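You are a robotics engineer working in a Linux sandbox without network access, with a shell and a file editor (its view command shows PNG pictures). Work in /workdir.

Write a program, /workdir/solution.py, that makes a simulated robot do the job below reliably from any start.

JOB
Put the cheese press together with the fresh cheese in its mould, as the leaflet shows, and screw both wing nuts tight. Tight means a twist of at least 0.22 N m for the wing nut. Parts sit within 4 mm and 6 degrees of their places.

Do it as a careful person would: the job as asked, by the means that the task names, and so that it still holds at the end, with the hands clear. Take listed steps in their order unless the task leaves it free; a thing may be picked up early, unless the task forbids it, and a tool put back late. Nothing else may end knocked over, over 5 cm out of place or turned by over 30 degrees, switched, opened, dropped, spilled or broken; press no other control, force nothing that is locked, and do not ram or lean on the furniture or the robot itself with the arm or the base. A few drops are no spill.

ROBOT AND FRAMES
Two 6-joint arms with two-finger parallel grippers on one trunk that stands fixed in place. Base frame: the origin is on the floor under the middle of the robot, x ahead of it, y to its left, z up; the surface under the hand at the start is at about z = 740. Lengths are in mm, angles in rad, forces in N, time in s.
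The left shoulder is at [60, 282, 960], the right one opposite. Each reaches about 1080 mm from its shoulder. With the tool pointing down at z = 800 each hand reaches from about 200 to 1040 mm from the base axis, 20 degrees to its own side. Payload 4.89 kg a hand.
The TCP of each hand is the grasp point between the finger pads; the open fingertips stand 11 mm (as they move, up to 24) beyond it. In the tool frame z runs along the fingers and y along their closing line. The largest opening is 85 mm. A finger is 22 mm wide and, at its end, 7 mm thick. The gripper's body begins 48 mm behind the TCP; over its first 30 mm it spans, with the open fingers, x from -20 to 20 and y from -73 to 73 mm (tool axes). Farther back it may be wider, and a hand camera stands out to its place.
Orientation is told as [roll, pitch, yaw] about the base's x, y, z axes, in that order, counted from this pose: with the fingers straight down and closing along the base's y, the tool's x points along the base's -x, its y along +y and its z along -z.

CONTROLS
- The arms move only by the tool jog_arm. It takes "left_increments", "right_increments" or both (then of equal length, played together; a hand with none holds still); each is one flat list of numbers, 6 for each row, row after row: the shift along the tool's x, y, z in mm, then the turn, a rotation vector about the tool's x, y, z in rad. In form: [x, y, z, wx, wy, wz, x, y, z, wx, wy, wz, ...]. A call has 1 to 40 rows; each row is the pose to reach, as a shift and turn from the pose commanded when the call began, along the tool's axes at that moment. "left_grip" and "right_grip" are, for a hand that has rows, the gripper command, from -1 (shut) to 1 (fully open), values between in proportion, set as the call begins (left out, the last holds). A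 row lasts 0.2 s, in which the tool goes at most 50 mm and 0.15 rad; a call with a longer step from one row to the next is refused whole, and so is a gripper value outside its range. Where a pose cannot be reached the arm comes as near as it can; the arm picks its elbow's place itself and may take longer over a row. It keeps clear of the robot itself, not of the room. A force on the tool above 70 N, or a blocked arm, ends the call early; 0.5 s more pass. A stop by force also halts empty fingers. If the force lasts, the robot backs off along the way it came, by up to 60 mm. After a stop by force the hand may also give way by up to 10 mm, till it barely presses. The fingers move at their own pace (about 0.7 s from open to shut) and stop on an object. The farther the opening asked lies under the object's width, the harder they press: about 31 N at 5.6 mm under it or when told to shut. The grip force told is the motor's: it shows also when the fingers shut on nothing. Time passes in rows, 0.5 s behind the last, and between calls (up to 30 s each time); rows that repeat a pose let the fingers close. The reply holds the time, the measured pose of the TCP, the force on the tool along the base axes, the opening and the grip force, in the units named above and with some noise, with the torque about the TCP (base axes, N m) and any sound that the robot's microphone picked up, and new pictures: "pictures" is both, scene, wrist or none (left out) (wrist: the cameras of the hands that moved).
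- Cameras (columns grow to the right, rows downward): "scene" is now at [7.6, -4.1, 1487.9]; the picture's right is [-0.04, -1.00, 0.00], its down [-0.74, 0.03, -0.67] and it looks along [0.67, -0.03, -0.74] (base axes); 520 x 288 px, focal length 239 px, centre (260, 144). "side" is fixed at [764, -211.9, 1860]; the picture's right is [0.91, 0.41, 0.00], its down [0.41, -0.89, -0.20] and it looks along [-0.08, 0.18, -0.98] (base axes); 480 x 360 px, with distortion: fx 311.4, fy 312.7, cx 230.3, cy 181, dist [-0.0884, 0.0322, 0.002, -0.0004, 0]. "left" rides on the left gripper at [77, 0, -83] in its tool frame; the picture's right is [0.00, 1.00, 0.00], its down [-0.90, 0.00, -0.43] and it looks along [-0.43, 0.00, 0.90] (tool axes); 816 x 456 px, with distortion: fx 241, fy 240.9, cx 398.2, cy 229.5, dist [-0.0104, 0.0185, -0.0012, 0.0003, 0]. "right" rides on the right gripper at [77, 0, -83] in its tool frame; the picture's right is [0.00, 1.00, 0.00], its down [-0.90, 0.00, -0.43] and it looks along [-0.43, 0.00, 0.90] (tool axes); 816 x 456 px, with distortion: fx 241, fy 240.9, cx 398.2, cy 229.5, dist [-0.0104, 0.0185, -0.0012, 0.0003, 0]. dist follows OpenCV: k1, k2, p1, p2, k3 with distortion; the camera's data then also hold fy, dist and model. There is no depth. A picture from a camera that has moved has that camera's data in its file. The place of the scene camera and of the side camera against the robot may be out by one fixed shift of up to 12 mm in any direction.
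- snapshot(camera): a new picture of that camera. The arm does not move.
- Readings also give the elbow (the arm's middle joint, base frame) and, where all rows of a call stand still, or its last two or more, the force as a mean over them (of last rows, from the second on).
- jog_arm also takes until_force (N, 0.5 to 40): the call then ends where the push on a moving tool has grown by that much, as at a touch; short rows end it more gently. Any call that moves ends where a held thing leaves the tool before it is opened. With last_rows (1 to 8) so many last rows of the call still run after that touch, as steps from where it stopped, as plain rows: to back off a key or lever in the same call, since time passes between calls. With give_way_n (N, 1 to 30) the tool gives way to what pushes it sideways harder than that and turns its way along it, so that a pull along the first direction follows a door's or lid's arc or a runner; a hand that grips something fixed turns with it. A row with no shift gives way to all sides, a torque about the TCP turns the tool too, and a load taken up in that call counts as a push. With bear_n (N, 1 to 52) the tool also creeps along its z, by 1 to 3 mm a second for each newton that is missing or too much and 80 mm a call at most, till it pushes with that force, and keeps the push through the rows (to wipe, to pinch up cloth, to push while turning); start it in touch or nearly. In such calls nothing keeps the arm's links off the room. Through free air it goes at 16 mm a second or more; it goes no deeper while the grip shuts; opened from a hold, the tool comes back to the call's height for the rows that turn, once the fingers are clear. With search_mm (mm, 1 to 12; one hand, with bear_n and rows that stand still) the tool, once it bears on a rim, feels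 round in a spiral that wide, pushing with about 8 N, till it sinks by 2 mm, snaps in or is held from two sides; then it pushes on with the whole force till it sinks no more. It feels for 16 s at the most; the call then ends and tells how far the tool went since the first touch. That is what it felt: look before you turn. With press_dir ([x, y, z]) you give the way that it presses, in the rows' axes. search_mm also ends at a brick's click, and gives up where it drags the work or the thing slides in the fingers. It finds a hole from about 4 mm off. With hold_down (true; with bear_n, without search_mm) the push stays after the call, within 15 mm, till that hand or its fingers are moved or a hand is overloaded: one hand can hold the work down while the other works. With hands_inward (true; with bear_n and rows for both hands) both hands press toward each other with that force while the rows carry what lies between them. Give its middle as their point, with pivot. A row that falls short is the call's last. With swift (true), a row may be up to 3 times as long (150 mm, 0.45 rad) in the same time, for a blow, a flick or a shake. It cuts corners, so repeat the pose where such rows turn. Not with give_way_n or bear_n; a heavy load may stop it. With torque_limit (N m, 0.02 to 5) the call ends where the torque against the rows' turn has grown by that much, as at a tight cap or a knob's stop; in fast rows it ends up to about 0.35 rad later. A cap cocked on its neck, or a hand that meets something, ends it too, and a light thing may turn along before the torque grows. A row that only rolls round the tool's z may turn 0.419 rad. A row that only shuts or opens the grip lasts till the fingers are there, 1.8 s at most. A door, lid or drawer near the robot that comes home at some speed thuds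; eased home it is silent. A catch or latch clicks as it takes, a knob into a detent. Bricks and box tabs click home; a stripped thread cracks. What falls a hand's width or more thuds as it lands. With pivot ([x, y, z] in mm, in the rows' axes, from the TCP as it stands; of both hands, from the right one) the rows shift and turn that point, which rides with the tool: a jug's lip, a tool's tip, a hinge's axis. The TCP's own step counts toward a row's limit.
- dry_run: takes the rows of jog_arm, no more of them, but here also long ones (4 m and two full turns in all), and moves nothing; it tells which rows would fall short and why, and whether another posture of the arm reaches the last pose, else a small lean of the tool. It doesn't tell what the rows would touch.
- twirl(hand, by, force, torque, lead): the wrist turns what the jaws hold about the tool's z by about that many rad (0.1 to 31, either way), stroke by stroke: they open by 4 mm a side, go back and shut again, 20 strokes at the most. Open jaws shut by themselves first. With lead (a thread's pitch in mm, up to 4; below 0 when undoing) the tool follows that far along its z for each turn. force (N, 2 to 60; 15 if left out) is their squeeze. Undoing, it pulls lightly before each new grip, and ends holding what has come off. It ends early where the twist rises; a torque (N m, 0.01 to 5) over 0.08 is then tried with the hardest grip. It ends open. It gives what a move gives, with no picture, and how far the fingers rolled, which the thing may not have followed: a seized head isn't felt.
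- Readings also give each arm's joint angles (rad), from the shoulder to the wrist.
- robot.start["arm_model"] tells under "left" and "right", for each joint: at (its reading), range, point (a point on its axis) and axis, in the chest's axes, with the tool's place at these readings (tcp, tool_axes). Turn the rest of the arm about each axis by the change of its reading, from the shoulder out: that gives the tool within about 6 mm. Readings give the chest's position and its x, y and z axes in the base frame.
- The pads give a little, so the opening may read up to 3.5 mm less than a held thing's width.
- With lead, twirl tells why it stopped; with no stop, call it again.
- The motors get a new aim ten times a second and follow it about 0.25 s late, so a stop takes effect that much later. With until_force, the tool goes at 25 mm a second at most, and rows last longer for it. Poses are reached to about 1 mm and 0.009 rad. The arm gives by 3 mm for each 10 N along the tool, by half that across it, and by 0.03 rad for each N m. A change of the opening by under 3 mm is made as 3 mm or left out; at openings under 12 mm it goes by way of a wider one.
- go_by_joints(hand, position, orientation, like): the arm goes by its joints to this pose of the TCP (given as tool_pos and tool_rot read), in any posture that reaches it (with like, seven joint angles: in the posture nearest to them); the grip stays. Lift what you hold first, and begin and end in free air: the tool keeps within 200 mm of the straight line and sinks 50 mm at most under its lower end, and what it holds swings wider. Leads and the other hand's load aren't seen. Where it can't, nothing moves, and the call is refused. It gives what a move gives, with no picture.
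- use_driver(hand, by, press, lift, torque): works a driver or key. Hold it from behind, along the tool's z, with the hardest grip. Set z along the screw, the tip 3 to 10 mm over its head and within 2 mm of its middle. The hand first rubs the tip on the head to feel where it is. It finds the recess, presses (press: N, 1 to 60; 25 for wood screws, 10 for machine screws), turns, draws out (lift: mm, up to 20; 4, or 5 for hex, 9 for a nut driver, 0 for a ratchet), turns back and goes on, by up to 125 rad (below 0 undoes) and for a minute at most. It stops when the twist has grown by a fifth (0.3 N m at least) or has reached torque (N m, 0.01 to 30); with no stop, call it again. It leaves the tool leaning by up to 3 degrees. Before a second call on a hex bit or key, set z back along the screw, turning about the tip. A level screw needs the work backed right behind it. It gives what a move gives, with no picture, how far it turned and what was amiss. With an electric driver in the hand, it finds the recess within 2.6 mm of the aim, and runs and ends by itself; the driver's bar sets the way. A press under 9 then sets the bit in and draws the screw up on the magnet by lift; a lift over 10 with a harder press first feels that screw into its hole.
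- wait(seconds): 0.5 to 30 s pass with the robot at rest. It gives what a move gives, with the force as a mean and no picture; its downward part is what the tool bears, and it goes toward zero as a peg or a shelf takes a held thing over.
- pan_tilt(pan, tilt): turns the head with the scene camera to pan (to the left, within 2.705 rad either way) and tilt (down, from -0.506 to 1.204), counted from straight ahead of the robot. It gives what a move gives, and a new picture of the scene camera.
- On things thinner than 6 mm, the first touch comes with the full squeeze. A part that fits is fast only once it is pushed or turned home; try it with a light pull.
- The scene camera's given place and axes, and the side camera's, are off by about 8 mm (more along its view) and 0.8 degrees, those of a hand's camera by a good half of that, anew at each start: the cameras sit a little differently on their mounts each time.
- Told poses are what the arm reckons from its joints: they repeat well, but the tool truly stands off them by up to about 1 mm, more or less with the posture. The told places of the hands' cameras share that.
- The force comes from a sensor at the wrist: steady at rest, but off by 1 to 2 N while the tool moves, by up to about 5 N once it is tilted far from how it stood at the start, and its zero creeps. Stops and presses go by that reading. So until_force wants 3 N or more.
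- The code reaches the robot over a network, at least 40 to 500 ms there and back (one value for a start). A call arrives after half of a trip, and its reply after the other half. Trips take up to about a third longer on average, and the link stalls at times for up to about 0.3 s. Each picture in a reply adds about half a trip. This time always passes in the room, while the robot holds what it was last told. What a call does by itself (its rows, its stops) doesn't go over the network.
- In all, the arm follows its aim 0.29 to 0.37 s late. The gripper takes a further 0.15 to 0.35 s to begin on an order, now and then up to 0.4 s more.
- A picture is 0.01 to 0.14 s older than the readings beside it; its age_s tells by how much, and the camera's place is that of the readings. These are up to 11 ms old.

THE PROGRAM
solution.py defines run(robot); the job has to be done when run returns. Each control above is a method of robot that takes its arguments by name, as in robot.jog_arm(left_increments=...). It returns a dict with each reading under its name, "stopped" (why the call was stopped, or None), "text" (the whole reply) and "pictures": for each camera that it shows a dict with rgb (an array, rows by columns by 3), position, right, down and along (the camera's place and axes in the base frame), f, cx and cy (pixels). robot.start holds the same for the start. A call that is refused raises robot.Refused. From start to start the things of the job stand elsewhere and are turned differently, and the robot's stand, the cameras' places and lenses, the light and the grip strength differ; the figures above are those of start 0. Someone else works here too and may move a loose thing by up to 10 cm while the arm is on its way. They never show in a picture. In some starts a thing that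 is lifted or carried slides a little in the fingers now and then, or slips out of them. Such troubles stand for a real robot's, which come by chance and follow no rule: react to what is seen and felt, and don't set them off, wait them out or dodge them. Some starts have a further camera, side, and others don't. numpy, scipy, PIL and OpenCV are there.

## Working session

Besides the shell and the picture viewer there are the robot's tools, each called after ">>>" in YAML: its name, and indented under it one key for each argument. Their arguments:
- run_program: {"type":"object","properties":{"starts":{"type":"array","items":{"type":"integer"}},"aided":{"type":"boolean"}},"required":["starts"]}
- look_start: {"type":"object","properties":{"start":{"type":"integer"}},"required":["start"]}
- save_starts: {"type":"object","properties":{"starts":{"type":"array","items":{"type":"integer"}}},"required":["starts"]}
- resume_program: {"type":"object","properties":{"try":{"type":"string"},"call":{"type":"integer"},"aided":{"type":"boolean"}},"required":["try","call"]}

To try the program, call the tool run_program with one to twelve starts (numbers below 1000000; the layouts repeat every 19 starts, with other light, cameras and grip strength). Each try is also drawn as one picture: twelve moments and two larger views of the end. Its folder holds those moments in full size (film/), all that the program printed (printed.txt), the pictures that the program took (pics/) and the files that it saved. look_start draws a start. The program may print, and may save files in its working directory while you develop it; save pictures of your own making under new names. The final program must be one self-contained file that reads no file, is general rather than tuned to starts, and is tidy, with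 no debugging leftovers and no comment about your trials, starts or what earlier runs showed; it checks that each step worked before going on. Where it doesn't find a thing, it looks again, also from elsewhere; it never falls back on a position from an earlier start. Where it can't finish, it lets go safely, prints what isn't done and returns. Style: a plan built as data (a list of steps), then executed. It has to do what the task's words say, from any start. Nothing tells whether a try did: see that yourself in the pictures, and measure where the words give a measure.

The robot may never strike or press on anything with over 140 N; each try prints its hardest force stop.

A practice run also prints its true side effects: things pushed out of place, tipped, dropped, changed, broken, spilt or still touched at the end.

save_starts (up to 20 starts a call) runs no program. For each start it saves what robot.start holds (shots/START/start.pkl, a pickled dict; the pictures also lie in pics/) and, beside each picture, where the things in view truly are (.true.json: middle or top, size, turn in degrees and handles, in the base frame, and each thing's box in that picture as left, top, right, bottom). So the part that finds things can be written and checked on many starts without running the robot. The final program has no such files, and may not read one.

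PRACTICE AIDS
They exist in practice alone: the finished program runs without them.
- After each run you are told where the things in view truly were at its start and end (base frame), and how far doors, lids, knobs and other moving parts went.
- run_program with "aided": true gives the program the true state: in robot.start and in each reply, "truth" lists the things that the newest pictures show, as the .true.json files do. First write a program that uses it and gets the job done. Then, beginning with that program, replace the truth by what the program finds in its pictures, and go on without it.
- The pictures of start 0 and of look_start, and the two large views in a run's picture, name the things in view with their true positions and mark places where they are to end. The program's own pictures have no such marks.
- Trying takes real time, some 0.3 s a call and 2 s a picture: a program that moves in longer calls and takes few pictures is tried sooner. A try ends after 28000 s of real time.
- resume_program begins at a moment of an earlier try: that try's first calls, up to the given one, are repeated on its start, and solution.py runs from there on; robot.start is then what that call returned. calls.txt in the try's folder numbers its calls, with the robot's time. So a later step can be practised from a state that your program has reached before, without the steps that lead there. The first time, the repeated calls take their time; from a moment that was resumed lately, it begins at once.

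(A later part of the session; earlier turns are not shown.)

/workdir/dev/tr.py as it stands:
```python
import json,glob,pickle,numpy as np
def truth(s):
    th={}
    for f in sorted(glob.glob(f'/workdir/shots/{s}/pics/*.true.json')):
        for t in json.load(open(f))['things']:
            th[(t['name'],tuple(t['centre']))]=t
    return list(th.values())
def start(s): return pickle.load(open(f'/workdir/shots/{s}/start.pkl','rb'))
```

```bash
cd /workdir && cat src/g_bench.py
```

```text
# ---------------------------------------------------------------- looking round and handling parts

INVENTORY = ((BASE, 1), (TRAY, 1), (MOULD, 1), (CHEESE, 1), (BAR, 1), (BOARD, 1), (STRAINER, 1), (FOLLOWER, 1),
             (PUSHER, 1), (NUT, 2), (SPACER, 2), (SPRING, 2), (COLLAR, 2))
SURVEY = ((20, 370, 1060, 0, 0.2), (-40, 230, 1060, 90, 0), (-40, 230, 1060, 0, 0), (-40, 230, 1060, -90, 0),
          (-40, 230, 1060, -160, 0), (-60, 200, 1100, -30, 0.45), (60, 20, 1060, 0, 0.2))  # of the left hand, on the table
SEARCH_SPOTS = ((-120, -400), (-120, -200), (-110, 0), (-110, 200), (-110, 400), (110, 20), (110, 210), (110, 400))
HEAVY = 8.0  # no part weighs this much, but the base does


class Bench:
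    """Both hands, and what they know of the table."""

    def __init__(self, robot):
        self.robot, self.world = robot, World()
        self.hands = left, right = [Hand(robot, side, self.world) for side in HANDS]
        left.other, right.other = right, left
        self.base_stood = None
        self.step = None  # the one whose part is in work, and may fall into its seat

    # looking

    def survey(self):
        """Looks the table over with both hands' cameras and finds all that is on it."""
        world = self.world
        world.things, world.surveyed, world.lost = [], False, []
        world.table = self.sight_table()
        for hand in self.hands:
            hand.go(vec(*hand.q[:2], max(hand.q[2], 1060), *hand.q[3:]))
        views = []
        for hand in self.hands:
            hand.other.park()
            own = []
            for x, y, z, yaw, tilt in SURVEY:
                places = [world.table((x - pull / 2, (y + pull * np.sign(235 - y)) * hand.outward, 0)) for pull in (0, 40, 80, 120)]
                stances = np.array([(*place[:2], z, rad(yaw) * hand.outward, tilt) for place in places])
                for q in stances[hand.clearance(stances) > 12][:1]:
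                    hand.travel(q)
                    own.append(hand.look())
            hand.camera.balance(own, world.table)
            hand.camera.calibrate(own)
            views += own
        world.table = fit_table(views, world.table)
        world.things.append(find_leaflet(views, world.table)[0])
        for kind, count in INVENTORY:
            for thing, quality in (detect(kind, views, world, count) + [(Thing(kind, world.table), 0)] * count)[:count]:
                if kind is BASE:
                    self.base_stood = (thing if quality > SURE else self.hunt(BASE, thing.centre)).pose
                    world.things += [Thing(part, self.base_stood, fitted=True) for part in (BASE, SHAFTS, ROD_ENDS)]
                    world.surveyed = True
                elif quality > SURE:
                    world.things.append(thing)
                elif kind is not BOARD:
                    world.lost.append(thing)

    def sight_table(self):
        views = [View(picture) for picture in self.robot.start["pictures"].values()]
        for pan in (0.0, 0.5, -0.5, 0.0):
            table = find_table(views)
            if table:
                return table
            views.append(View(self.robot.pan_tilt(pan=pan, tilt=0.8)["pictures"]["scene"]))
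        raise Hopeless("the table is not in view")

    def look_round(self, point, count=3):
        """Views of a spot on the table from several sides, by the hand that gets there best."""
        stances = np.array([(*(point + heading(yaw) * ahead)[:2], TABLE_Z + height, yaw, 0) for yaw in np.arange(12) * PI / 6
                            for ahead in (-10, -100) for height in (170, 240, 320)])
        clear = [hand.clearance(stances, FULL_OPENING) > 12 for hand in self.hands]
        hand, usable = max(zip(self.hands, clear), key=lambda pair: pair[1].sum() + 8 * (pair[0].q[2] < 1120))
        hand.other.park()
        eyes = stances[:, :3] + tool_axes(*stances[:, 3:].T) @ hand.camera.mount.p
        views = []
        while len(views) < count and usable.any():
            apart = np.min([np.linalg.norm(eyes - view.pose.p, axis=1) for view in views] + [np.full(len(eyes), 130.0)], 0)
            merit = apart - 0.5 * np.linalg.norm(eyes - point, axis=1) - 4 * np.abs(wrap(stances[:, 3] - hand.q[3]))
            best = np.where(usable, merit, -np.inf).argmax()
            usable[best] = False
            hand.travel(stances[best], TABLE_Z + 150)
            if hand.opening < FULL_OPENING:
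                hand.set_opening(FULL_OPENING)
            views.append(hand.look())
        return views

    def look_down(self, hand, point):
        """A view from straight over the point, from as near as the hand gets."""
        stances = np.array([(*(point - tool_axes(yaw, 0) @ hand.camera.mount.p)[:2], point[2] + height, yaw, 0)
                            for height in range(45, 190, 20) for yaw in np.arange(12) * PI / 6])
        cost = stances[:, 2] + 12 * np.abs(wrap(stances[:, 3] - hand.q[3]))
        for q in stances[np.argsort(cost)][hand.clearance(stances[np.argsort(cost)]) > 12][:1]:
            hand.travel(q)
        return hand.look()

    def look_for(self, kind, spot):
        """A thing of this kind that lies round the spot and is not known yet, and its match; or None and 0."""
        world, spot = self.world, vec(*spot[:2], TABLE_Z)
        views = self.look_round(spot)
        known = World(world.table, [thing for thing in world.things if not (thing.fitted and kind is BASE)])
        finds = detect(kind, views, known, near=spot) if views else []
        if self.step and self.step.kind is kind and not self.step.part(world):
            seated, quality = settle(Thing(kind, self.step.seat(world), fitted=kind is not NUT), views, world.things, 4.0)
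            finds.append((seated, 0.8 * quality))
        found, quality = max(finds, key=lambda pair: pair[1], default=(None, 0.0))
        if quality <= STILL_THERE:
            return None, 0.0
        self.check_neighbours(found, views)
        return found, quality

    def check_neighbours(self, found, views):
        """A part that has fallen may have knocked others about."""
        world = self.world
        for thing in [thing for thing in world.things if thing.kind in GRIPS and not thing.fitted]:
            others = World(world.table, [*world.besides(thing), found])
            if np.linalg.norm(thing.centre - found.centre) < 150 and match(thing, views, others.things) is not None:
                fits = [settle(thing, views, others.things, 4.0)]
                if fits[0][1] < SURE:
                    fits = detect(thing.kind, views, others, near=thing.centre)
                thing.pose = next((seen.pose for seen, quality in fits if quality > SURE), thing.pose)

    def hunt(self, kind, near):
        """Looks for a thing round where it was last, and from there on over the whole table."""
        spots = [self.world.table((x, y, 0)) for x, y in SEARCH_SPOTS]
        finds = []
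        for spot in [near, *sorted(spots, key=lambda spot: np.linalg.norm(spot - near))]:
            finds.append(self.look_for(kind, spot))
            if finds[-1][1] > SURE:
                break
        found, _ = max(finds, key=lambda pair: pair[1])
        if not found:
            raise Hopeless(f"the {kind.name} is nowhere to be seen")
        return found

    def find_lost(self):
        world = self.world
        while world.lost:
            thing = world.lost[0]
            if thing.kind is BASE:
                world.surveyed = False
                seen = self.hunt(BASE, thing.centre).pose
                world.place(thing, flat_pose(*seen.p, thing.pose.yaw + wrap(seen.yaw - thing.pose.yaw, PI)))
                world.surveyed = True
            elif thing.fitted:  # it was felt into its seat, so it is there unless it shows up elsewhere
                stray, quality = self.look_for(thing.kind, thing.centre)
                if quality > SURE and np.linalg.norm(stray.centre - thing.centre) > 8:
                    world.things = world.besides(thing) + [stray]
            else:
                world.things.append(self.hunt(thing.kind, thing.centre))
            del world.lost[0]

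    def lose(self, thing, why):
        """Gives up on the present try; the thing then has to be looked for."""
        if not thing.fitted:
            self.world.things = self.world.besides(thing)
        self.world.lost.append(thing)
        raise Trouble(f"the {thing.kind.name} {why}")

    def beside(self, hand, hover, bearings, count):
        """Up to `count` stances to look from, a little over and to the side of `hover`, with a clear way to it."""
        load = hand.thing and (hand.thing, hand.hold)
        needed = np.minimum(8, hand.clearance(hover, load=load)[0] + np.linspace(13, -1, 8))
        places = [hover + vec(*heading(hover[3] + rad(bearing))[:2] * 65, 22, 0, 0) for bearing in bearings]
        places = [q for q in places if (hand.clearance(np.linspace(q, hover, 8), load=load) > needed).all()]
        return places[:count] or [hover]

    def approach(self, hand, hover, bearings=(0, 60, -60, 100, -100, 180), count=1):
        """Brings the hand to `hover`; returns views from beside it and from there."""
        first, *more = self.beside(hand, hover, bearings, count)
        hand.travel(first)
        views = [hand.look()]
        for way in [(hover, q) for q in more] + [(hover,)]:
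            hand.go(*map(hand.near, way), rest=1, step=24)
            views.append(hand.look())
        return views

    def refit(self, thing, views, reach=5.0, perched=False):
        """Fits a known thing to new views. Returns it as seen, and its match in each view that can show it."""
        others = self.world.besides(thing, *self.world.every(ROD_ENDS))
        if thing.kind is ROD_ENDS:  # they can only put right a small shift of what the base tells
            seen = refine(replace(thing, pose=self.world.the(BASE).pose), views, vec(1, 1, 1, 0, 0, 0), others=others)
        else:
            seen, _ = settle(thing, views, others, reach, perched)
        return seen, [quality for quality in (match(seen, [view], others) for view in views) if quality is not None]

    def locate_press(self, views):
        """Brings the place of the base up to date. Returns whether it was seen."""
        base = self.world.the(BASE)
        for reach in (4.0, 14.0):
            seen, qualities = self.refit(base, views, reach)
            if max(qualities, default=0) > 0.55:
                break
        if max(qualities, default=0) > STILL_THERE:
            self.world.place(base, seen.pose)
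        return max(qualities, default=0) > STILL_THERE

    # handling

    def grip(self, thing, move):
        """Looks at the thing closely and closes the fingers on it."""
        hand, kind, grip = move.hand, thing.kind, move.grip
        hand.other.park()
        top = max(thing.pose(solid.corners)[:, 2].max() for solid in kind.solids)
        rise = top + 30 - tool_pose(move.pick)(UP * fingertip(grip.width))[2]
        hand.set_opening(grip.width + grip.spare)
        views = self.approach(hand, raised(move.pick, rise))
        if thing.fitted:
            self.locate_press(views)
        seen, qualities = self.refit(thing, views, 9.0 if lies(thing.pose) else 5.0, perched=0.05 < thing.pose.lean < 1.45)
        if max(qualities, default=0) < STILL_THERE or qualities[-1] < STILL_THERE / 2 and not thing.fitted:
            self.lose(thing, "is no longer where it was seen")
        self.world.place(thing, seen.pose)
        picks = [hand.near(stance_of(pose @ move.tool)) for pose in alike(kind, thing.pose)]
        pick = min(picks, key=lambda q: abs(q[3] - hand.q[3]))
        if np.abs((pick - hand.near(move.pick)) * (1, 1, 1, 40, 40)).max() > 12:
            raise Trouble(f"the {kind.name} lies otherwise than it seemed")
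        hand.go(raised(pick, rise - 12), rest=1)
        if hand.move(pick, step=5, rest=1, until_force=6):
            self.lose(thing, "is not free to be gripped")
        if not hand.close(grip):
            self.lose(thing, f"was not between the fingers ({hand.width:.0f} mm)")
        if kind not in (BASE, NUT):  # the fingers have squared it up
            thing.pose = tool_pose(pick) @ move.tool.inv

    def take(self, thing, move):
        hand, kind = move.hand, thing.kind
        self.grip(thing, move)
        hold = hand.measured.inv @ thing.pose
        hand.gripped = hand.hold = hold.moved(vec(0, move.tool.inv(kind.middle)[1] - hold(kind.middle)[1], 0))
        hand.thing, hand.grip, self.world.things = thing, move.grip, self.world.besides(thing)
        rise, thing.fitted = kind.height + 15 if thing.fitted else 30, False
        self.lift(hand, raised(hand.q, 12), raised(hand.q, rise))
        if move.grip.gentle:
            hand.look()

    def lift(self, hand, *stances):
        """Raises the held part in stages. If it is stuck in the press, it is put back and let go, not dragged on."""
        start, thing = hand.q, hand.thing
        for q in stances:
            hand.go(q, step=5 if q is stances[0] else 10, rest=2)
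            if hand.read("force")[2] < -HEAVY:
                hand.move(start, step=3, rest=1)
                self.let_go(hand, 20)
                self.world.lost += self.world.every(BASE)
                self.lose(thing, "is stuck")

    def slide(self, thing, move, shift, force):
        """Pushes a thing along on what it stands on."""
        hand = move.hand
        self.grip(thing, move)
        before = hand.measured.p
        hand.move(hand.q + np.r_[shift[:2], 0, 0, 0], step=np.clip(np.linalg.norm(shift) / 8, 0.6, 3), rest=2, until_force=force)
        self.world.place(thing, thing.pose.moved((hand.measured.p - before) * (1, 1, 0)))
        hand.release(move.grip, 45)

    def lower(self, hand, q, entry, touch=True, force=4):
        """Feels the held part down to the stance q; it may meet a rim `entry` mm higher. Returns how far it fell short."""
        heights = np.r_[np.arange(entry + 3, entry - 4, -1.2), np.arange(entry - 4, 4, -4.0), np.arange(4, -4, -1.2)]
        heights = np.unique(np.r_[heights, 0])[::-1]
        heights = heights[(heights < hand.q[2] - q[2]) & ((heights >= 0) | touch)]
        if len(heights):
            hand.move(*(raised(q, height) for height in heights), until_force=force)
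        return hand.measured.p[2] - q[2]

    def let_go(self, hand, rise):
        thing = hand.thing
        thing.pose = hand.measured @ hand.hold
        hand.thing = None
        self.world.things.append(thing)
        hand.release(hand.grip, rise)

    def set_down(self, hand, goal, planned):
        """Puts the held part on a free spot of the table."""
        thing = hand.thing
        hand.travel(raised(planned, 30))
        hand.look()
        q = hand.near(stance_for(goal, thing.kind, hand.hold, planned))
        hand.go(raised(q, 10), rest=1, step=10)
        self.lower(hand, q, 7)
        self.let_go(hand, thing.kind.height + 25)
        if not lies(goal):
            thing.pose = flat_pose(*thing.pose.p[:2], goal.p[2], thing.pose.yaw)

    def put_aside(self, hand):
        """Sets down whatever the hand holds, as it holds it, near where it was taken."""
        thing, grip = hand.thing, hand.grip
        for spot in free_spots([hand], thing):
            yaws = np.resize(np.arange(0, 2 * PI - 0.1, PI if thing.kind is BAR else PI / 6), 12)
            goals = [spot @ flat_pose(0, 0, 0, yaw) @ thing.kind.resting(pitch) for pitch in (0, PI / 2, -PI / 2) for yaw in yaws]
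            tools = [goal @ hand.hold.inv for goal in goals]
            stances = np.array([stance_of(tool) for tool in tools])
            merit = merits(hand, stances, grip.width + grip.slack, ()) - 100 * np.abs([tool.R[2, 1] for tool in tools])
            merit[:12] += 20
            if merit.max() > -50:
                return self.set_down(hand, goals[merit.argmax()], stances[merit.argmax()])
        raise Trouble(f"no room to put the {thing.kind.name} down")

    def back_off(self, trouble):
        """Brings the hands, empty, into free air after a step went wrong."""
        if isinstance(trouble, Bumped):
            self.world.lost[:0] = [base for base in self.world.every(BASE) if base not in self.world.lost]
        for hand in self.hands if self.world.table else ():
            if hand.thing and isinstance(trouble, Dropped):
                self.world.lost.append(Thing(hand.thing.kind, hand.measured @ hand.hold))
                hand.thing = None
            if not hand.thing and hand.opening < hand.width - 0.5:
                hand.set_opening(hand.width + 12)
            load = hand.thing and (hand.thing, hand.hold)
            ups = np.array([raised(hand.q, rise) for rise in range(0, 200, 15)])
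            room = hand.clearance(ups, load=load).clip(max=15) - 5 * (np.arange(len(ups)) < 2)
            if hand.q[2] < TABLE_Z + 310 and room.argmax() and hand.thing:
                self.lift(hand, ups[1], ups[room.argmax()])
            elif hand.q[2] < TABLE_Z + 310 and room.argmax():
                hand.go(ups[room.argmax()], step=12)
            if hand.thing:
                self.put_aside(hand)

    def stand_clear(self):
        for hand in sorted(self.hands, key=lambda hand: hand.q[2]) if self.world.table else ():
            hand.park()
```

```bash
cd /workdir && cat src/h_job.py
```

```text
# ---------------------------------------------------------------- the steps of the job

STACK = {TRAY: 0.045, STRAINER: 0.06, MOULD: 0.05, CHEESE: 0.17, FOLLOWER: 0.1, PUSHER: 0.09}  # and how far each may seem to lean
HALF_TURN = 3.14
RUN_DOWN = 9  # half turns from where the thread takes a nut to just over the collar
TIGHT = 0.32  # N m, with a margin over the 0.22 that are asked for


@dataclass(frozen=True)
class Step:
    text: str
    action: callable
    kind: Kind = None    # the part,
    guide: Kind = None   # what it is lined up with,
    height: float = 0.0  # and how far over the table its seat is
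    entry: float = 0.0   # how far over its seat the part may first touch something
    rod: float = 0.0     # how far along the base the seat is
    fall: float = 0.0    # how far over its seat the fingers have to let it go

    def seat(self, world):
        guide = world.the(self.guide).pose
        return flat_pose(*guide((self.rod, 0, 0))[:2], world.the(BASE).pose.p[2] + self.height, guide.yaw)

    def goal(self, world):
        return self.seat(world).moved(UP * self.fall)

    def part(self, world):
        """The part that has been put in this seat, if any."""
        seat = world.the(BASE).pose((self.rod, 0, self.height))
        return next((thing for thing in world.every(self.kind) if thing.fitted and np.linalg.norm(thing.pose.p - seat) < 40), None)

    @property
    def hover(self):
        """How far over its goal the part waits while the hand takes aim."""
        return self.entry - self.fall + 24


def draw_near(bench, step):
    """Slides the base a little, if a hand could not turn a nut on each rod where it stands, or only just."""
    world, base = bench.world, bench.world.the(BASE)
    grip, tool = next(ways_to_grip(NUT, False))
    press, balls = [thing for thing in world.things if thing.fitted], BASE.balls()

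    def workable(pose, margin):
        def hand_for(spot):
            overs = np.array([stance_of(nut @ tool) for nut in alike(NUT, Pose(spot), True)])
            return any(np.isfinite(merits(hand, overs, grip.width + grip.spare, press, 7.0, sweep=PI)).any() for hand in bench.hands)
        return all(hand_for(pose((rod, 0, THREAD_TOP)) + margin * heading(side)) for side in (0, 1, -1, 2.5, -2.5) for rod in RODS)

    def free(goal):
        end = move.pick + np.r_[(goal.p - base.pose.p)[:2], 0, 0, 0]
        return (gaps(goal(balls[:, :3]), balls[:, 3], world.blocks(press, table=False)).min() > 4
                and move.hand.clearance(end, move.grip.width, press, table=False)[0] > 7)

    move = best_move(bench.hands, base, base.pose, 7.0)
    shifts = [distance * heading(bearing) for distance in (14, 24, 33, 41) for bearing in np.arange(24) * PI / 12]
    goals = list(filter(free, map(bench.base_stood.moved, shifts))) if move else []
    for margin in (14, 6, 0):
        if workable(base.pose, margin):
            return
        for goal in itertools.islice((goal for goal in goals if workable(goal, margin)), 1):
            bench.slide(base, move, goal.p - base.pose.p, 25)
            bench.locate_press([move.hand.look()])
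            if workable(base.pose, 0):
                return
            raise Trouble("the base has not followed the hand")
    raise Hopeless("a rod is out of reach")


def make_room(bench, thing):
    """Moves away the nearest loose part that may be in the way of the fingers. Returns whether it has."""
    loose = [other for other in bench.world.every(*GRIPS) if other is not thing and not other.fitted]
    away = {other: gaps(thing.centre, 0, other.blocks(), 120) for other in loose}
    for other in sorted((other for other in loose if away[other] < 120), key=away.get):
        rest, yaws = other.kind.resting(PI / 2 * lies(other.pose)), np.arange(4 if lies(other.pose) else 1) * PI / 2
        spots = (spot for spot in free_spots(bench.hands, other) if np.linalg.norm(spot.p - thing.centre) > 120 + other.kind.radius)
        for spot, yaw in itertools.product(itertools.islice(spots, 4), yaws):
            move = best_move(bench.hands, other, spot @ flat_pose(0, 0, 0, yaw) @ rest, 2.0)
            if move:
                bench.take(other, move)
                bench.set_down(move.hand, move.goal, move.place)
                return True
    return False


def fetch(bench, step, **demands):
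    """Gets a part into a hand that can bring it to its seat, by way of free spots where that is needed."""
    world, bench.step = bench.world, step
    for _ in range(6):
        goal = step.goal(world)
        loose = [thing for thing in world.every(step.kind) if not thing.fitted]
        loose.sort(key=lambda thing: (lies(thing.pose), np.linalg.norm(thing.centre - goal.p)))
        for thing, needed in itertools.product(loose, (7.0, 2.0)):
            move = plan_move(bench.hands, thing, goal, needed, headroom=step.hover + 6, **demands)
            if move:
                bench.take(thing, move)
                if move.goal is goal:
                    return move
                bench.set_down(move.hand, move.goal, move.place)
                break
        else:
            if not any(make_room(bench, thing) for thing in loose):
                break
    raise Trouble(f"neither hand can bring the {step.kind.name} to its place")


def line_up(bench, step, move):
    """Looks at the seat and at the held part, and brings the part just over where it enters. Returns the stance to reach."""
    hand, world = move.hand, bench.world
    views = bench.approach(hand, raised(move.place, step.hover), (80, -80, 40, -40, 0, 130, -130), 2)
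    base_seen, guide = bench.locate_press(views), world.the(step.guide)
    seen, qualities = bench.refit(guide, views, 3.0)
    if max(qualities, default=0) < STILL_THERE / 2 and not (base_seen and step.guide is ROD_ENDS):
        bench.lose(guide if base_seen else world.the(BASE), "can't be made out")
    world.place(guide, seen.pose)
    q = hand.near(stance_for(step.goal(world), step.kind, hand.hold, move.place))
    for height in (8, 4):
        hand.go(raised(q, step.entry - step.fall + height), rest=2, step=10)
    return q


def insert(bench, step, move):
    """Lowers the held part into its seat. If it meets a rim, it is pressed a little, and then felt round for the way in."""
    hand, entry = move.hand, step.entry - step.fall
    leeway = np.clip(entry / 3, 4, 8)
    far_enough = entry - 30 if step.kind is BAR else leeway  # once it is well on both rods, the bar slides down by itself

    def level():  # with one end on top of a rod, the bar tilts in the fingers
        return step.kind is not BAR or hand.look().load.pose.lean < 0.04

    for _ in range(3):
        q = line_up(bench, step, move)
        short = bench.lower(hand, q, entry, not step.fall)
        if short > leeway and step.kind is not CHEESE:
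            short = bench.lower(hand, q, entry, not step.fall, force=6)
        if short > far_enough and step.kind is not CHEESE:
            hand.jog([hand.aim] * 2, bear_n=5, search_mm=3.5, press_dir=[float(v) for v in -hand.aim.R[2]])
            if level():
                short = bench.lower(hand, vec(*hand.q[:2], *q[2:]), entry, not step.fall)
        if short < leeway or short < far_enough and level():
            return
        part = tool_pose(hand.q) @ hand.hold
        upright = stance_for(flat_pose(*part.p, part.yaw), step.kind, hand.hold, hand.q)
        bench.lift(hand, raised(upright, 12), vec(*upright[:2], q[2] + entry + 20, *upright[3:]))
    raise Trouble(f"the {step.kind.name} won't go into its seat")


def confirm_cheese(bench, hand, cheese):
    """The mould's wall hides much of the cheese from the side, so this takes a look from above."""
    mould = bench.world.the(MOULD)
    views = [hand.look(), bench.look_down(hand, mould.pose(UP * MOULD.height))]
    bench.locate_press(views)
    mould.pose = bench.refit(mould, views, 3.0)[0].pose
    cheese.pose, quality = fit_cheese(mould, views[-1])
    if quality < SURE:
        bench.lose(cheese, "is not to be seen in the mould")


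def confirm(bench, step, hand, thing):
    """Looks whether the part that was let go lies in its seat, and just where."""
    world, hover = bench.world, hand.q
    thing.pose, thing.fitted = flat_pose(*thing.pose.p[:2], step.seat(world).p[2], thing.pose.yaw), True
    hand.set_opening(FULL_OPENING)
    if step.kind is CHEESE:
        return confirm_cheese(bench, hand, thing)
    views = [hand.look()]
    for q in bench.beside(hand, hover, (0, 100, -100, 50, -50, 180), 3):
        hand.go(hover, q, rest=1)
        views.append(hand.look())
        bench.locate_press(views)
        seen, qualities = bench.refit(thing, views, 3.0 if step.rod else 7.0, perched=step.kind in STACK)
        if sum(quality > STILL_THERE for quality in qualities) > 1:
            break
    if max(qualities, default=0) < STILL_THERE / 2:
        bench.lose(thing, "is not to be seen in its seat")
    foot = seen.centre - step.kind.middle
    if step.kind in STACK and (foot[2] > step.seat(world).p[2] + 3.5 or seen.pose.lean > STACK[step.kind]):
        thing.pose, thing.fitted = seen.pose, False
        raise Trouble(f"the {step.kind.name} has not gone home")
    thing.pose = flat_pose(*foot, seen.pose.yaw)


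def centre(bench, step):
    """Slides a part of the stack till it stands over the middle of the base."""
    world, thing = bench.world, step.part(bench.world)
    for _ in range(4):
        middle = world.the(BASE).pose.p
        pushed = world.the(MOULD) if step.kind is CHEESE else thing  # the cheese is out of the fingers' reach
        offsets = (np.array([thing.pose.p, pushed.pose.p]) - middle) * (1, 1, 0)
        move = best_move(bench.hands, pushed, pushed.pose, 2.0)
        if np.linalg.norm(offsets, axis=1).max() < 2.2 or np.linalg.norm(offsets.mean(0)) < 0.8 or not move:
            break
        bench.slide(pushed, move, -offsets.mean(0) - 0.5 * unit(offsets.mean(0)), 4)
        confirm(bench, step, move.hand, thing)


def fit_part(bench, step):
    if not step.part(bench.world):
        move = fetch(bench, step)
        hand, thing = move.hand, move.hand.thing
        insert(bench, step, move)
        bench.let_go(hand, max(step.hover, step.kind.height - move.grip.level + 25) + move.place[2] - hand.q[2])
        confirm(bench, step, hand, thing)
    if step.kind in STACK:
        centre(bench, step)


def take_new_grip(hand):
    """Lets go of a nut on its rod, turns back by half a turn and grips it again."""
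    grip = GRIPS[NUT]
    hand.set_opening(grip.width + grip.spare)
    hand.roll(-HALF_TURN)
    if not hand.close(grip):
        raise Trouble(f"the wing nut was not between the fingers ({hand.width:.0f} mm)")


def turn_nut(hand, nut, by, pace, limit):
    """Turns the gripped nut on, down its thread. Returns whether the twist stopped it."""
    before = hand.measured
    stopped = hand.roll(by, pace, PITCH * by / (2 * PI), torque_limit=float(limit))
    if stopped and "torque grew" not in stopped:
        raise Trouble(f"the hand was stopped while it turned the wing nut ({stopped})")
    turned = by + wrap(stance_of(before)[3] - stance_of(hand.measured)[3] - by)
    nut.pose = flat_pose(*nut.pose.p - UP * PITCH * turned / (2 * PI), nut.pose.yaw - turned)
    return bool(stopped)


def start_nut(bench, step):
    """Sets a nut on a rod, turns it till the thread holds it, and runs it down to just over the collar."""
    world = bench.world
    if step.part(world):
        return
    move = fetch(bench, step, sweep=PI)
    hand, nut = move.hand, move.hand.thing
    insert(bench, step, move)
    for _ in range(5):
        hand.roll(HALF_TURN, 0.2, bear_n=4)
        low = hand.measured.p[2]
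        if hand.move(raised(hand.q, 6), step=0.8, until_force=3.5) and hand.measured.p[2] < low + 2.5:
            break
        hand.move(vec(*hand.q[:2], low, *hand.q[3:]), step=1.5, until_force=4)
        hand.thing = None
        take_new_grip(hand)
        hand.thing = nut
    else:
        raise Trouble("the thread does not take the wing nut")
    nut.pose, nut.fitted, hand.thing = flat_pose(*step.seat(world).p, (hand.measured @ hand.hold).yaw), True, None
    world.things.append(nut)
    for _ in range(RUN_DOWN):
        take_new_grip(hand)
        if turn_nut(hand, nut, HALF_TURN, 0.25, 0.12):
            break
    hand.release(move.grip, 45)


def twist_home(bench, nut):
    """Turns a nut on slowly, by a few half turns at most. Returns whether it has taken the full twist."""
    move = best_move(bench.hands, nut, nut.pose, 2.0, sweep=PI)
    if not move:
        raise Trouble("neither hand can turn the wing nut")
    hand, last = move.hand, wound(move.hand.side, move.place)[3] - HALF_TURN
    bench.grip(nut, replace(move, pick=vec(*move.pick[:3], last + (move.pick[3] - last) % PI, 0)))
    zero = bench.robot.wait(seconds=0.5)[f"{hand.side}_torque"][2]
    tight, to_go = False, 3 * HALF_TURN
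    while not tight and to_go > 0:
        if hand.q[3] < last + 0.03:
            take_new_grip(hand)
        by = np.clip(hand.q[3] - last, 0.15, 0.75)
        tight = turn_nut(hand, nut, by, 0.02, TIGHT - np.clip(hand.read("torque")[2] - zero, -0.1, 0.2))
        to_go -= by
    hand.release(move.grip, 45)
    return tight


def tighten(bench, step):
    """Turns the nuts by turns, so that the bar stays level, till both are tight and have stayed so."""
    in_a_row = 0
    for nut in bench.world.every(NUT)[::-1] * 8:
        in_a_row = in_a_row + 1 if twist_home(bench, nut) else 0
        if in_a_row == 4:
            return
    raise Hopeless("the wing nuts do not come tight")


PLAN = [
    Step("look the table over", lambda bench, step: bench.survey()),
    Step("see that the base stands within reach", draw_near),
    Step("set the whey tray between the pins of the base", fit_part, TRAY, BASE, DECK, 10),
    Step("set the strainer into the tray", fit_part, STRAINER, TRAY, 35, 16),
    Step("stand the mould in the strainer", fit_part, MOULD, STRAINER, 40, 13),
    Step("put the cheese into the mould", fit_part, CHEESE, MOULD, 40, 64, fall=40),
    Step("lay the follower on the cheese", fit_part, FOLLOWER, MOULD, 82, 22),
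    Step("set the pusher block over the follower's knob", fit_part, PUSHER, FOLLOWER, 92, 24),
    Step("slide the bar down both rods", fit_part, BAR, ROD_ENDS, 138, 99),
    *(Step("slide a spacer onto a rod", fit_part, SPACER, ROD_ENDS, 156, 81, rod, fall=18) for rod in RODS),
    *(Step("slide a spring onto a rod", fit_part, SPRING, ROD_ENDS, 170, 67, rod) for rod in RODS),
    *(Step("slide a collar onto a rod", fit_part, COLLAR, ROD_ENDS, 208, 29, rod) for rod in RODS),
    *(Step("screw a wing nut down a rod", start_nut, NUT, ROD_ENDS, THREAD_TOP, ROD_TOP - THREAD_TOP, rod) for rod in RODS),
    Step("tighten both wing nuts", tighten),
]
LAST_STEP = Step("take the hands clear", lambda bench, step: bench.stand_clear())


def carry_out(bench, step, tries=8):
    """Does a step, and tries again after what went wrong has been put right. Returns whether it is done."""
    print(f"- {step.text}")
    before = PLAN[:PLAN.index(step)] if step in PLAN else []
    trouble = None
    for attempt in range(tries + 1):
        try:
            if trouble:
                bench.back_off(trouble)
            if isinstance(trouble, Hopeless) or attempt == tries:
                break
            bench.find_lost()
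            undone = [earlier for earlier in before if earlier.kind and not earlier.part(bench.world)]
            for due in (*undone, step):
                due.action(bench, due)
            return True
        except (Trouble, bench.robot.Refused) as new:
            print(f"  trouble: {new}")
            trouble = new
    return False


def run(robot):
    bench = Bench(robot)
    to_do = list(PLAN)
    while to_do and carry_out(bench, to_do[0]):
        del to_do[0]
    bench.world.lost.clear()
    if not carry_out(bench, LAST_STEP):
        to_do.append(LAST_STEP)
    if to_do:
        print("Not done: " + "; ".join(step.text for step in to_do) + ".")
    else:
        print("The press is put together and both wing nuts are tight.")
```

```bash
cd /workdir && cat src/f_grip.py; cat dev/hook.py
```

```text
# ---------------------------------------------------------------- choosing how to take a part and how to set it down

PAD = 11.0  # half the width of a finger
TILTS = (0, 0.2, -0.2, 0.4, -0.35, 0.6)
TILTS_WHEN_LYING = (0, 0.35, -0.35, 0.7, -0.7, 0.87)
TILT_RANGE = (-0.73, 0.9)


@dataclass(frozen=True)
class Grip:
    width: float            # of what lies between the pads
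    level: float            # how far over the part's bottom the fingertips stay
    spare: float = 16.0     # the fingers open wider by this much to go round the part,
    slack: float = 9.0      # and by this much to let it go;
    squeeze: float = 10.0   # to hold it they are told to shut by this much,
    give: float = 3.5       # and may then read this much less
    spots: tuple = ((0, 0, 0),)  # where on the part the hand takes it: x, y and its yaw
    aside: float = 0.0      # how far from that spot the pads stay, on the side that the hand leans to
    gentle: bool = False    # soft things get no more force than lifts them


GRIPS = {
    BASE: Grip(65, 33, spots=((0, 60, PI / 2), (0, -60, PI / 2))),  # across two of its pins
    TRAY: Grip(2.7, 9, spare=18, slack=12, give=1.5, spots=((0, 54.5, 0), (0, -54.5, 0))),
    STRAINER: Grip(77, 8, spare=8, slack=8),
    MOULD: Grip(68, 44),
    CHEESE: Grip(57, 26, slack=2.5, squeeze=1.7, gentle=True),
    FOLLOWER: Grip(18, 22, slack=8),
    PUSHER: Grip(40, 28),
    BAR: Grip(36, 4, spots=((15, 0, 0),)),
    SPACER: Grip(26, 5),
    SPRING: Grip(19, 20),
    COLLAR: Grip(26, 1.8),
    NUT: Grip(43, 7, spare=13),
}
END_ON = {  # for shifting a part that lies where it can't be taken across
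    NUT: Grip(24, 1.5, spare=14, squeeze=4, give=2.5, aside=7),  # by one wing: between the two a finger may wedge
    PUSHER: Grip(46, 6), SPACER: Grip(14, 1.5), SPRING: Grip(38, 1.5, give=8), COLLAR: Grip(8, 1.5),
}


def ways_to_grip(kind, lying):
    """Grips, each with the tool's pose in the part's frame."""
    grip = GRIPS[kind]
    if lying:
        rest, tilts = kind.resting(PI / 2), TILTS_WHEN_LYING
        across = replace(grip, level=max(1.5, kind.half[0] - 14))
        ways = [(across, (max(0, 16 - kind.height / 2), 0, yaw)) for yaw in (0, PI)]
        ways += [(END_ON[kind], (0, 0, yaw)) for yaw in (PI / 2, -PI / 2) if kind in END_ON]
    else:
        rest, tilts = Pose(vec(0, 0, 0)), TILTS
        ways = [(grip, spot) for spot in grip.spots]
    for (grip, (x, y, yaw)), tilt in itertools.product(ways, tilts):
        R = tool_axes(yaw, tilt)
        ahead = math.copysign(grip.aside * (1 + abs(tilt) / 3), tilt) - 8 * math.sin(tilt)
        tips = vec(x, y, grip.level + PAD * abs(math.sin(tilt))) + heading(yaw) * ahead
        yield grip, rest.inv @ Pose(tips - R[:, 2] * fingertip(grip.width), R)


def lies(pose):
    return pose.lean > 1.0


def alike(kind, pose, any_turn=False):
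    """The poses that the part could as well be said to have, each with its y axis about level."""
    slope = turn(UP * math.atan2(*pose.R[1::-1, 2])) @ turn((0, pose.lean, 0))
    if lies(pose):
        axes = [slope] if kind is NUT else [slope, slope @ turn((PI, 0, 0))]
    elif kind.symmetry and not any_turn:
        axes = [pose.R @ turn(UP * angle) for angle in np.arange(0, 2 * PI - 0.01, kind.symmetry)]
    elif pose.lean > 0.08:
        axes = [slope, slope @ turn(UP * PI)]
    else:
        axes = [turn(UP * angle) for angle in np.arange(24) * PI / 12]
    return [Pose(pose(kind.middle) - R @ kind.middle, R) for R in axes]


@dataclass
class Move:
    """How a hand takes a thing to a goal."""
    hand: Hand
    grip: Grip
    tool: Pose  # in the thing's frame
    pick: np.ndarray
    place: np.ndarray
    goal: Pose
    merit: float


def merits(hand, stances, opening, without, needed=2.0, headroom=50.0, sweep=0.0):
    """How good each stance is: its room, also on the way down to it and while rolling on by `sweep`, less its awkwardness.

    It has to be within reach up to `headroom` higher."""
    low, high = (-0.01, 0.01) if sweep else TILT_RANGE
    room = np.where((low < stances[:, 4]) & (stances[:, 4] < high), 30.0, -1.0)
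    shifts = [(rise, 0) for rise in (0, headroom, 18, 45, 75, 110, 150)] + [(-8, -roll) for roll in np.arange(0, sweep, 0.26)]
    for rise, roll in shifts:
        fine = room > needed
        if fine.any():
            gap = hand.clearance(stances[fine] + (0, 0, rise, roll, 0), opening, without, table=rise > 0)
            room[fine] = np.minimum(room[fine], np.where((gap == BEYOND_REACH) & (rise > headroom), 20, gap))
    joints = arm_posture(hand.side, stances)[0]
    to_limit = np.minimum(joints - JOINT_RANGE[:, 0], JOINT_RANGE[:, 1] - joints).min(1)
    return np.where(room > needed, 8 * to_limit.clip(0, 0.6) - 100 / room.clip(1) - 10 * np.abs(stances[:, 4]), -np.inf)


def best_move(hands, thing, goal, needed, **demands):
    """The roomiest way for one of the hands to take the thing to the goal, or None."""
    kind, world, moves = thing.kind, hands[0].world, []
    starts, ends = alike(kind, thing.pose), alike(kind, goal, any_turn=kind is NUT)
    for hand, (grip, tool) in itertools.product(hands, ways_to_grip(kind, lies(thing.pose))):
        if abs((ends[0] @ tool).R[2, 1]) > 0.1:
            continue
        if needed < 5:
            grip = replace(grip, spare=min(grip.spare, 9))
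        picks, places = (np.array([stance_of(pose @ tool) for pose in poses]) for poses in (starts, ends))
        at_pick = merits(hand, picks, grip.width + grip.spare, [thing, *world.under(thing.pose, kind)], needed)
        if np.isfinite(at_pick).any():
            at_place = merits(hand, places, grip.width + grip.slack, [thing, *world.under(goal, kind)], needed, **demands)
            merit = at_pick[:, None] + at_place - 0.5 * np.abs(wrap(picks[:, None, 3] - places[:, 3])) - 6 * abs(tool.R[2, 1])
            i, j = np.unravel_index(merit.argmax(), merit.shape)
            moves.append(Move(hand, grip, tool, picks[i], places[j], goal, merit[i, j]))
    return max((move for move in moves if np.isfinite(move.merit)), key=lambda move: move.merit, default=None)


def free_spots(hands, thing):
    """Level poses on the mat with room for the thing and a hand over it, the nearest first and none much like another."""
    world, long = hands[0].world, thing.kind is BAR
    discs, radius = (np.linspace(-90, 90, 11), 22) if long else (vec(0), thing.kind.radius)
    spots = world.table(plan_grid(MAT_HALF, 20.0)).reshape(-1, 3)
    overs = [np.c_[spots + UP * 80, np.full((len(spots), 2), (yaw, 0))] for yaw in (0, PI / 2, -PI / 2)]
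    spots = spots[np.any([hand.clearance(over, without=[thing]) > 15 for hand in hands for over in overs], 0)]
    places = np.array([(*spot, yaw) for spot in spots for yaw in np.arange(4 if long else 1) * PI / 4]).reshape(-1, 4)
    covered = places[:, None, :3] + discs[:, None] * np.c_[np.cos(places[:, 3]), np.sin(places[:, 3]), 0 * places[:, 3]][:, None]
    room = np.min([gaps(covered + UP * z, radius, world.blocks([thing], table=False)).min(1) for z in (5, 60, 120)], 0)
    on_mat = (np.abs(world.table.inv(covered)[..., :2]) < MAT_HALF - radius - 5).all((1, 2))
    cost = np.where(on_mat & (room > 14), np.linalg.norm(places[:, :3] - thing.centre, axis=1) - 3 * room.clip(max=50), np.inf)
    while np.isfinite(cost).any():
        place = places[cost.argmin()]
        cost[np.linalg.norm((places - place) * (1, 1, 1, 50), axis=1) < 55] = np.inf
        yield flat_pose(*place)


def plan_move(hands, thing, seat, needed, detours=2, **demands):
    """The move to the seat; if there is none, the first of some moves by way of free spots that lead there."""
    direct = None if lies(thing.pose) else best_move(hands, thing, seat, needed, **demands)
    if direct or not detours:
        return direct
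    spots = list(itertools.islice(free_spots(hands, thing), 25 if detours > 1 else 3))
    stops = [(spot, 0) for spot in spots]
    if lies(thing.pose) and detours > 1:
        rest = thing.kind.resting(PI / 2)
        stops[4:4] = [(flat_pose(*spot.p, yaw) @ rest, 1) for spot in spots[:6] for yaw in (PI, PI / 2, -PI / 2, 0)]
    for goal, more in stops:
        move = best_move(hands, thing, goal, needed)
        if move:
            was, thing.pose = thing.pose, tool_pose(move.place) @ move.tool.inv
            onward = plan_move(hands, thing, seat, needed, more, **demands)
            thing.pose = was
            if onward:
                return move
    return None


def stance_for(goal, kind, hold, planned):
    """The stance near the planned one that brings a part with this hold upright to the goal."""
    if lies(goal):
        return planned
    yaw = (tool_pose(planned) @ hold).yaw
    if kind in (TRAY, BAR):
        yaw += wrap(goal.yaw - yaw, kind.symmetry)
    _, _, _, yaw, tilt = stance_of(flat_pose(*goal.p, yaw) @ hold.inv)
    return vec(*(goal.p - tool_axes(yaw, tilt) @ hold.p), planned[3] + wrap(yaw - planned[3]), tilt)


# ======== development only
import pickle, builtins, traceback, time as _time
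np.set_printoptions(precision=1,suppress=True,linewidth=200)
_S=dict(t=0,truth=[],n=0,looks=[],bench=None)
def log(*a): open("log.txt","a").write(f"[{_S['t']:.0f}|{_S['n']}] "+" ".join(map(str,a))+"\n")
def print(*a):
    log(*a)
    if not str(a[0]).startswith('-'): builtins.print(f"[{_S['t']:.0f}]",*a)
_NAMES={'cheese press base':BASE,'whey tray':TRAY,'mould strainer':STRAINER,'cheese mould':MOULD,'fresh cheese':CHEESE,'press follower':FOLLOWER,'pusher block':PUSHER,'press bar':BAR,'spring spacer':SPACER,'press spring':SPRING,'brass collar':COLLAR,'wing nut':NUT}
def _err(t):
    k=BASE if t.kind is ROD_ENDS else t.kind
    c=[x for x in _S['truth'] if _NAMES.get(x['name']) is k]
    if not c: return ''
    x=min(c,key=lambda x:np.linalg.norm(t.centre-x['centre'])); e=t.centre-x['centre']
    if k is BASE: e[2]=t.pose.p[2]-740
    return f"err {e} tilt {math.degrees(t.pose.lean):.1f}/{x['tilt']}"+(f" dyaw {math.degrees(wrap(t.pose.yaw-rad(x['yaw']),PI/2)):.1f}" if k.symmetry else '')
class _Robot:
    def __init__(s,r): s.r=r; s.start=r.start; s.Refused=r.Refused
    def __getattr__(s,name):
        def f(**k):
            r=getattr(s.r,name)(**k); _S['n']+=1; _S['t']=r.get('time_s',_S['t'])
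            if r.get('truth') and r.get('pictures'): _S['truth']=r['truth']
            if name!='snapshot':
                side='left' if 'left_increments' in k or k.get('hand')=='left' else 'right'; F=vec(*r[side+'_force'])
                odd=[l for l in r['text'].split('\n') if 'joints allow' not in l and not l.startswith(('left_','right_','time_s','chest','head','stopped'))]
                if r['stopped'] and 'as much as was asked' not in r['stopped'] or name!='jog_arm' or np.linalg.norm(F)>9 or odd or 'bear_n' in k:
                    log('   >',name,{a:b for a,b in k.items() if 'incr' not in a and a!='press_dir'},'pos',vec(*r[side+'_tool_pos']),'F',F,'T',[round(x,3) for x in r[side+'_torque']],'w',r[side+'_gripper_width'],r['stopped'] or '',' '.join(odd)[:300])
            return r
        return f
def _wrap(owner,name,after):
    g=globals(); old=getattr(owner,name) if owner else g[name]
    def new(*a,**k):
        r=old(*a,**k); after(r,*a,**k); return r
    setattr(owner,name,new) if owner else g.__setitem__(name,new)
def _P(p): return None if p is None else (p.p,p.R)
def _after_look(v,h):
    _S['looks'].append(dict(n=_S['n'],side=h.side,w=h.width,truth=_S['truth'],table=_P(h.world.table),things=[(t.kind.name,_P(t.pose),t.fitted) for t in h.world.things],held=h.thing and (h.thing.kind.name,_P(h.gripped),_P(h.hold))))
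    if h.thing:
        m=h.thing.kind.middle; l=v.load; v.load=None; q=match(l,[v]); v.load=l
        log('  held',h.thing.kind.name,'shift',h.hold(m)-h.gripped(m),'turn',np.degrees(rotvec(h.hold.R@h.gripped.R.T)),f'q {q or 0:.2f}',_err(l),'w',h.width)
_wrap(Hand,'look',_after_look)
_wrap(Bench,'refit',lambda r,b,t,*a,**k:log('  refit',t.kind.name,'shift',r[0].centre-t.centre,'q',[round(float(x),2) for x in r[1]],_err(r[0])))
_wrap(Bench,'lower',lambda r,b,h,q,*a,**k:log(f'  lower short {r:.1f} F',vec(*h.read('force')),'off',h.measured.p-q[:3],'stop' if h.reading['stopped'] else ''))
_wrap(Bench,'grip',lambda r,b,t,m:log('  gripped',t.kind.name,m.hand.side,'w',m.hand.width,'f',m.hand.read('grip_force'),'at',m.hand.q,'place',m.place,f'merit {m.merit:.0f}'))
_wrap(Bench,'hunt',lambda r,b,*a:log('  hunted',r.kind.name,r.centre,_err(r)))
_wrap(Bench,'survey',lambda r,b:(_S.update(bench=b),log('surveyed',b.world.table.p,[t.kind.name for t in b.world.lost],[(h.camera.correction.p,h.camera.gains) for h in b.hands])))
def _after_confirm(r,b,step,h,t):
    B=b.world.the(BASE).pose; log('  seated',t.kind.name,'off',(t.pose.p-B((step.rod,0,0)))[:2],'z',round(t.pose.p[2]-B.p[2],1),f'yaw {math.degrees(wrap(t.pose.yaw-B.yaw,PI/2)):.1f}' if t.kind.symmetry else '')
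_wrap(None,'confirm',_after_confirm)
_run=run
def run(robot):
    t0=_time.time()
    try: _run(_Robot(robot))
    except Exception: builtins.print(traceback.format_exc()); log(traceback.format_exc())
    b=_S['bench']; log('real',round(_time.time()-t0),'cpu',round(_time.process_time()))
    pickle.dump(dict(looks=_S['looks'],cams=b and {h.side:(_P(h.camera.mount),_P(h.camera.correction),h.camera.gains) for h in b.hands}),open('looks.pkl','wb'))
```

```bash
cd /workdir && sed -n '440,476p' runs/031_start202/calls.txt | tr '\n' ';'; echo; ls runs/031_start202/pics | tail -8; cat dev/p1.py; sed -n '/^TABLE_Z/,/^def told_pose/p' solution.py | head -90
```

```text
440 813.1 s jog_arm;441 814.4 s jog_arm;442 817.2 s jog_arm;443 818.9 s jog_arm;444 823.4 s jog_arm;445 824.7 s jog_arm;446 827.5 s jog_arm;447 828.8 s jog_arm;448 833.7 s jog_arm;449 835.0 s jog_arm;450 837.9 s jog_arm;451 839.3 s jog_arm;452 843.4 s jog_arm;453 844.9 s jog_arm;454 847.7 s jog_arm;455 849.2 s jog_arm;456 854.5 s jog_arm;457 855.8 s jog_arm;458 858.6 s jog_arm;459 859.9 s jog_arm;460 864.8 s jog_arm;461 866.1 s jog_arm;462 869.0 s jog_arm;463 870.2 s jog_arm;464 875.5 s jog_arm;465 877.4 s jog_arm;466 880.3 s jog_arm;467 881.8 s jog_arm;468 885.9 s jog_arm;469 887.1 s jog_arm;470 888.8 s jog_arm;471 891.2 s jog_arm;472 895.1 s jog_arm;473 896.4 s jog_arm;474 897.7 s jog_arm;475 899.0 s jog_arm;476 901.2 s jog_arm;
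461_left.json
461_left.png
469_left.json
469_left.png
471_left.json
471_left.png
473_left.json
473_left.png
"""offline: can every step be planned in every layout?"""
from L import *
import tr
T=pickle.load(open('/workdir/dev/tables.pkl','rb'))
class R: pass
for n in map(int,sys.argv[1:]):
    r=R(); r.start=tr.start(n); b=Bench(r); W=b.world; W.table=find_table([View(p) for p in r.start['pictures'].values()]); W.surveyed=True
    th=[]
    for t in tr.truth(n):
        if t['name'] in NAMES: th.append(Thing(*tpose(t)))
    if n in SETS or n+19 in SETS:
        w=pickle.load(open(f'world{n if n in SETS else n+19}.pkl','rb')); lp=Pose(w[0],w[1]).inv@Pose(*w[2][0][1:]); 
    else: lp=flat_pose(15,-295,0)
    W.things=[Thing(LEAFLET,W.table@lp)]+th; base=W.the(BASE); base.fitted=True; W.things+=[Thing(k,base.pose,True) for k in(SHAFTS,ROD_ENDS)]
    for h in b.hands:
        places = np.array([(x, y * h.outward, 1130, 0, 0) for x in (360, 420) for y in range(430, 229, -50)], float); h.home=places[h.clearance(places).clip(max=30).argmax()]
    line=f'{n} base {base.pose.p[:2]} {len(th)}|'; t0=time.time()
    p0=base.pose.p; b.base_stood=base.pose; b.grip=lambda t,m: (setattr(m.hand,'q',m.pick),print('grip',m.hand.side,m.pick)); b.locate_press=lambda v:0
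    for h in b.hands:
        h.move=(lambda h: lambda q,**k: h.reading.update({h.side+'_tool_pos':h.measured.p+(q-h.q)[:3]}))(h); h.release=h.set_opening=h.go=h.look=lambda *a,**k:0
    try: draw_near(b,0); line=f'{n} shift {base.pose.p-p0} |'
    except Trouble as e: print(n,e)
    for s in PLAN[2:-1]:
        line+=' '+s.kind.name[:3]
        for _ in range(4):
            goal=s.goal(W); loose=[t for t in W.every(s.kind) if not t.fitted]
            if not loose: line+='?'; W.things.append(Thing(s.kind,s.seat(W),True)); break
            t=min(loose,key=lambda thing: np.linalg.norm(thing.centre - goal.p) - 1000 * (not lies(thing.pose)))
            sw=PI if s.kind is NUT else 0; m=plan_move(b.hands,t,goal,7,sweep=sw,headroom=s.hover+6)
            if not m: line+='!'; m=plan_move(b.hands,t,goal,2,sweep=sw,headroom=s.hover+6)
            if not m: line+=' NONE'; t.pose=s.seat(W); t.fitted=True; break
            line+=f':{m.hand.side[0].upper()}{m.merit+50:.0f}'+'e'*int(abs(m.tool.R[2,1])>.5)+(f'/{m.pick[4]:.1f}' if abs(m.pick[4])>.05 else '')
            if m.goal is goal: t.pose=s.seat(W); t.fitted=True; break
            t.pose=tool_pose(m.place)@m.tool.inv
    line=line.split('|')[0]+line[line.index(' bar'):]
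    print(line,f'{time.time()-t0:.0f}s',flush=True)
TABLE_Z = 740.0
MAT_HALF, TABLE_HALF = vec(196.5, 490.5), vec(228.5, 522.5)
MAT_COLOUR, FRAME_COLOUR = vec(62, 73, 97), vec(163, 122, 71)
MAT = Kind("mat", MAT_HALF, 0, (-0.17, 0.27, 0.13, 0.13, 3.7, 4.8), PI, solids=[slab(*MAT_HALF, -0.1, 0)])
SHEET = Pose(vec(0, 0, 0), turn((0, rad(30.5), 0))) @ Pose(vec(1, 0, 154.5))
LEAFLET = Kind("leaflet", (80, 213.5), 266, (0.02, -0.03, 0.1, 0.1, 4.4, 6.0), 2 * PI,
               solids=[Solid(*(SHEET(rectangle(1, 213.5, z)) for z in (-154.5, 154.5)))],
               blocks=[Block(SHEET, vec(1, 213.5, 154.5))] + [box((0.6 * z, 200), (-214, 214), (0, z)) for z in (15, 65, 125, 220)])
TOP = box((-229, 229), (-523, 523), (-60, 0))
ROOM = [box((238, 500), (-800, 1200), (-740, 1500)),      # back wall
        box((-1500, 500), (-800, -535), (-740, 1500)),    # side wall with the door
        drum(28, (208, 264), -330, -520),                 # door knob
        box((-600, 229), (535, 1200), (-60, 0)),          # the next table
        box((-450, 229), (590, 1200), (0, 110)),          # what lies on it
        box((-20, 229), (680, 1200), (0, 280))]           # its leaflet
UNSEEN = box((-229, 229), (-523, 523), (0, 275))          # nothing on the table stands higher
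ON_THE_RODS = box((-105, 105), (-18, 18), (0, 255))       # from the base: where a bar that is lost may hang


@dataclass
class World:
    """What is known of the table and the things on it."""
    table: Pose = None
    things: list = field(default_factory=list)
    surveyed: bool = False
    lost: list = field(default_factory=list)  # things that were not where they should be, and have to be looked for

    def blocks(self, without=(), table=True):
        blocks = [block.at(self.table) for block in ROOM + table * ([TOP] if self.surveyed else [TOP, UNSEEN])]
        if any(thing.kind is BAR for thing in self.lost):
            blocks += [ON_THE_RODS.at(base.pose) for base in self.every(BASE)]
        return blocks + blocks_of(self.besides(*without))

    def every(self, *kinds):
        return [thing for thing in self.things if thing.kind in kinds]

    def besides(self, *things):
        return [thing for thing in self.things if thing not in things]

    def the(self, kind):
        return self.every(kind)[0]

    def under(self, pose, kind):
        """What a part with this pose stands on or in, and the fingers may therefore come near to."""
        centre = pose(kind.middle)
        fixed = [thing for thing in self.besides(*self.every(SHAFTS, ROD_ENDS)) if thing.fitted or thing.kind is BOARD]
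        return [thing for thing in fixed for block in thing.blocks()[:1] if thing.pose.p[2] < centre[2]
                and block.distance(vec(*centre[:2], block.pose.p[2])) < 0.6 * min(kind.half)]

    def place(self, thing, pose):
        """Gives the thing a new pose; the base takes along all that has been fitted to it."""
        if thing.kind is BASE:
            change = flat_pose(*pose.p, pose.yaw) @ flat_pose(*thing.pose.p, thing.pose.yaw).inv
            for part in self.things:
                part.pose = change @ part.pose if part.fitted else part.pose
        else:
            thing.pose = pose


# ---------------------------------------------------------------- pictures and cameras

def told_pose(picture):
```

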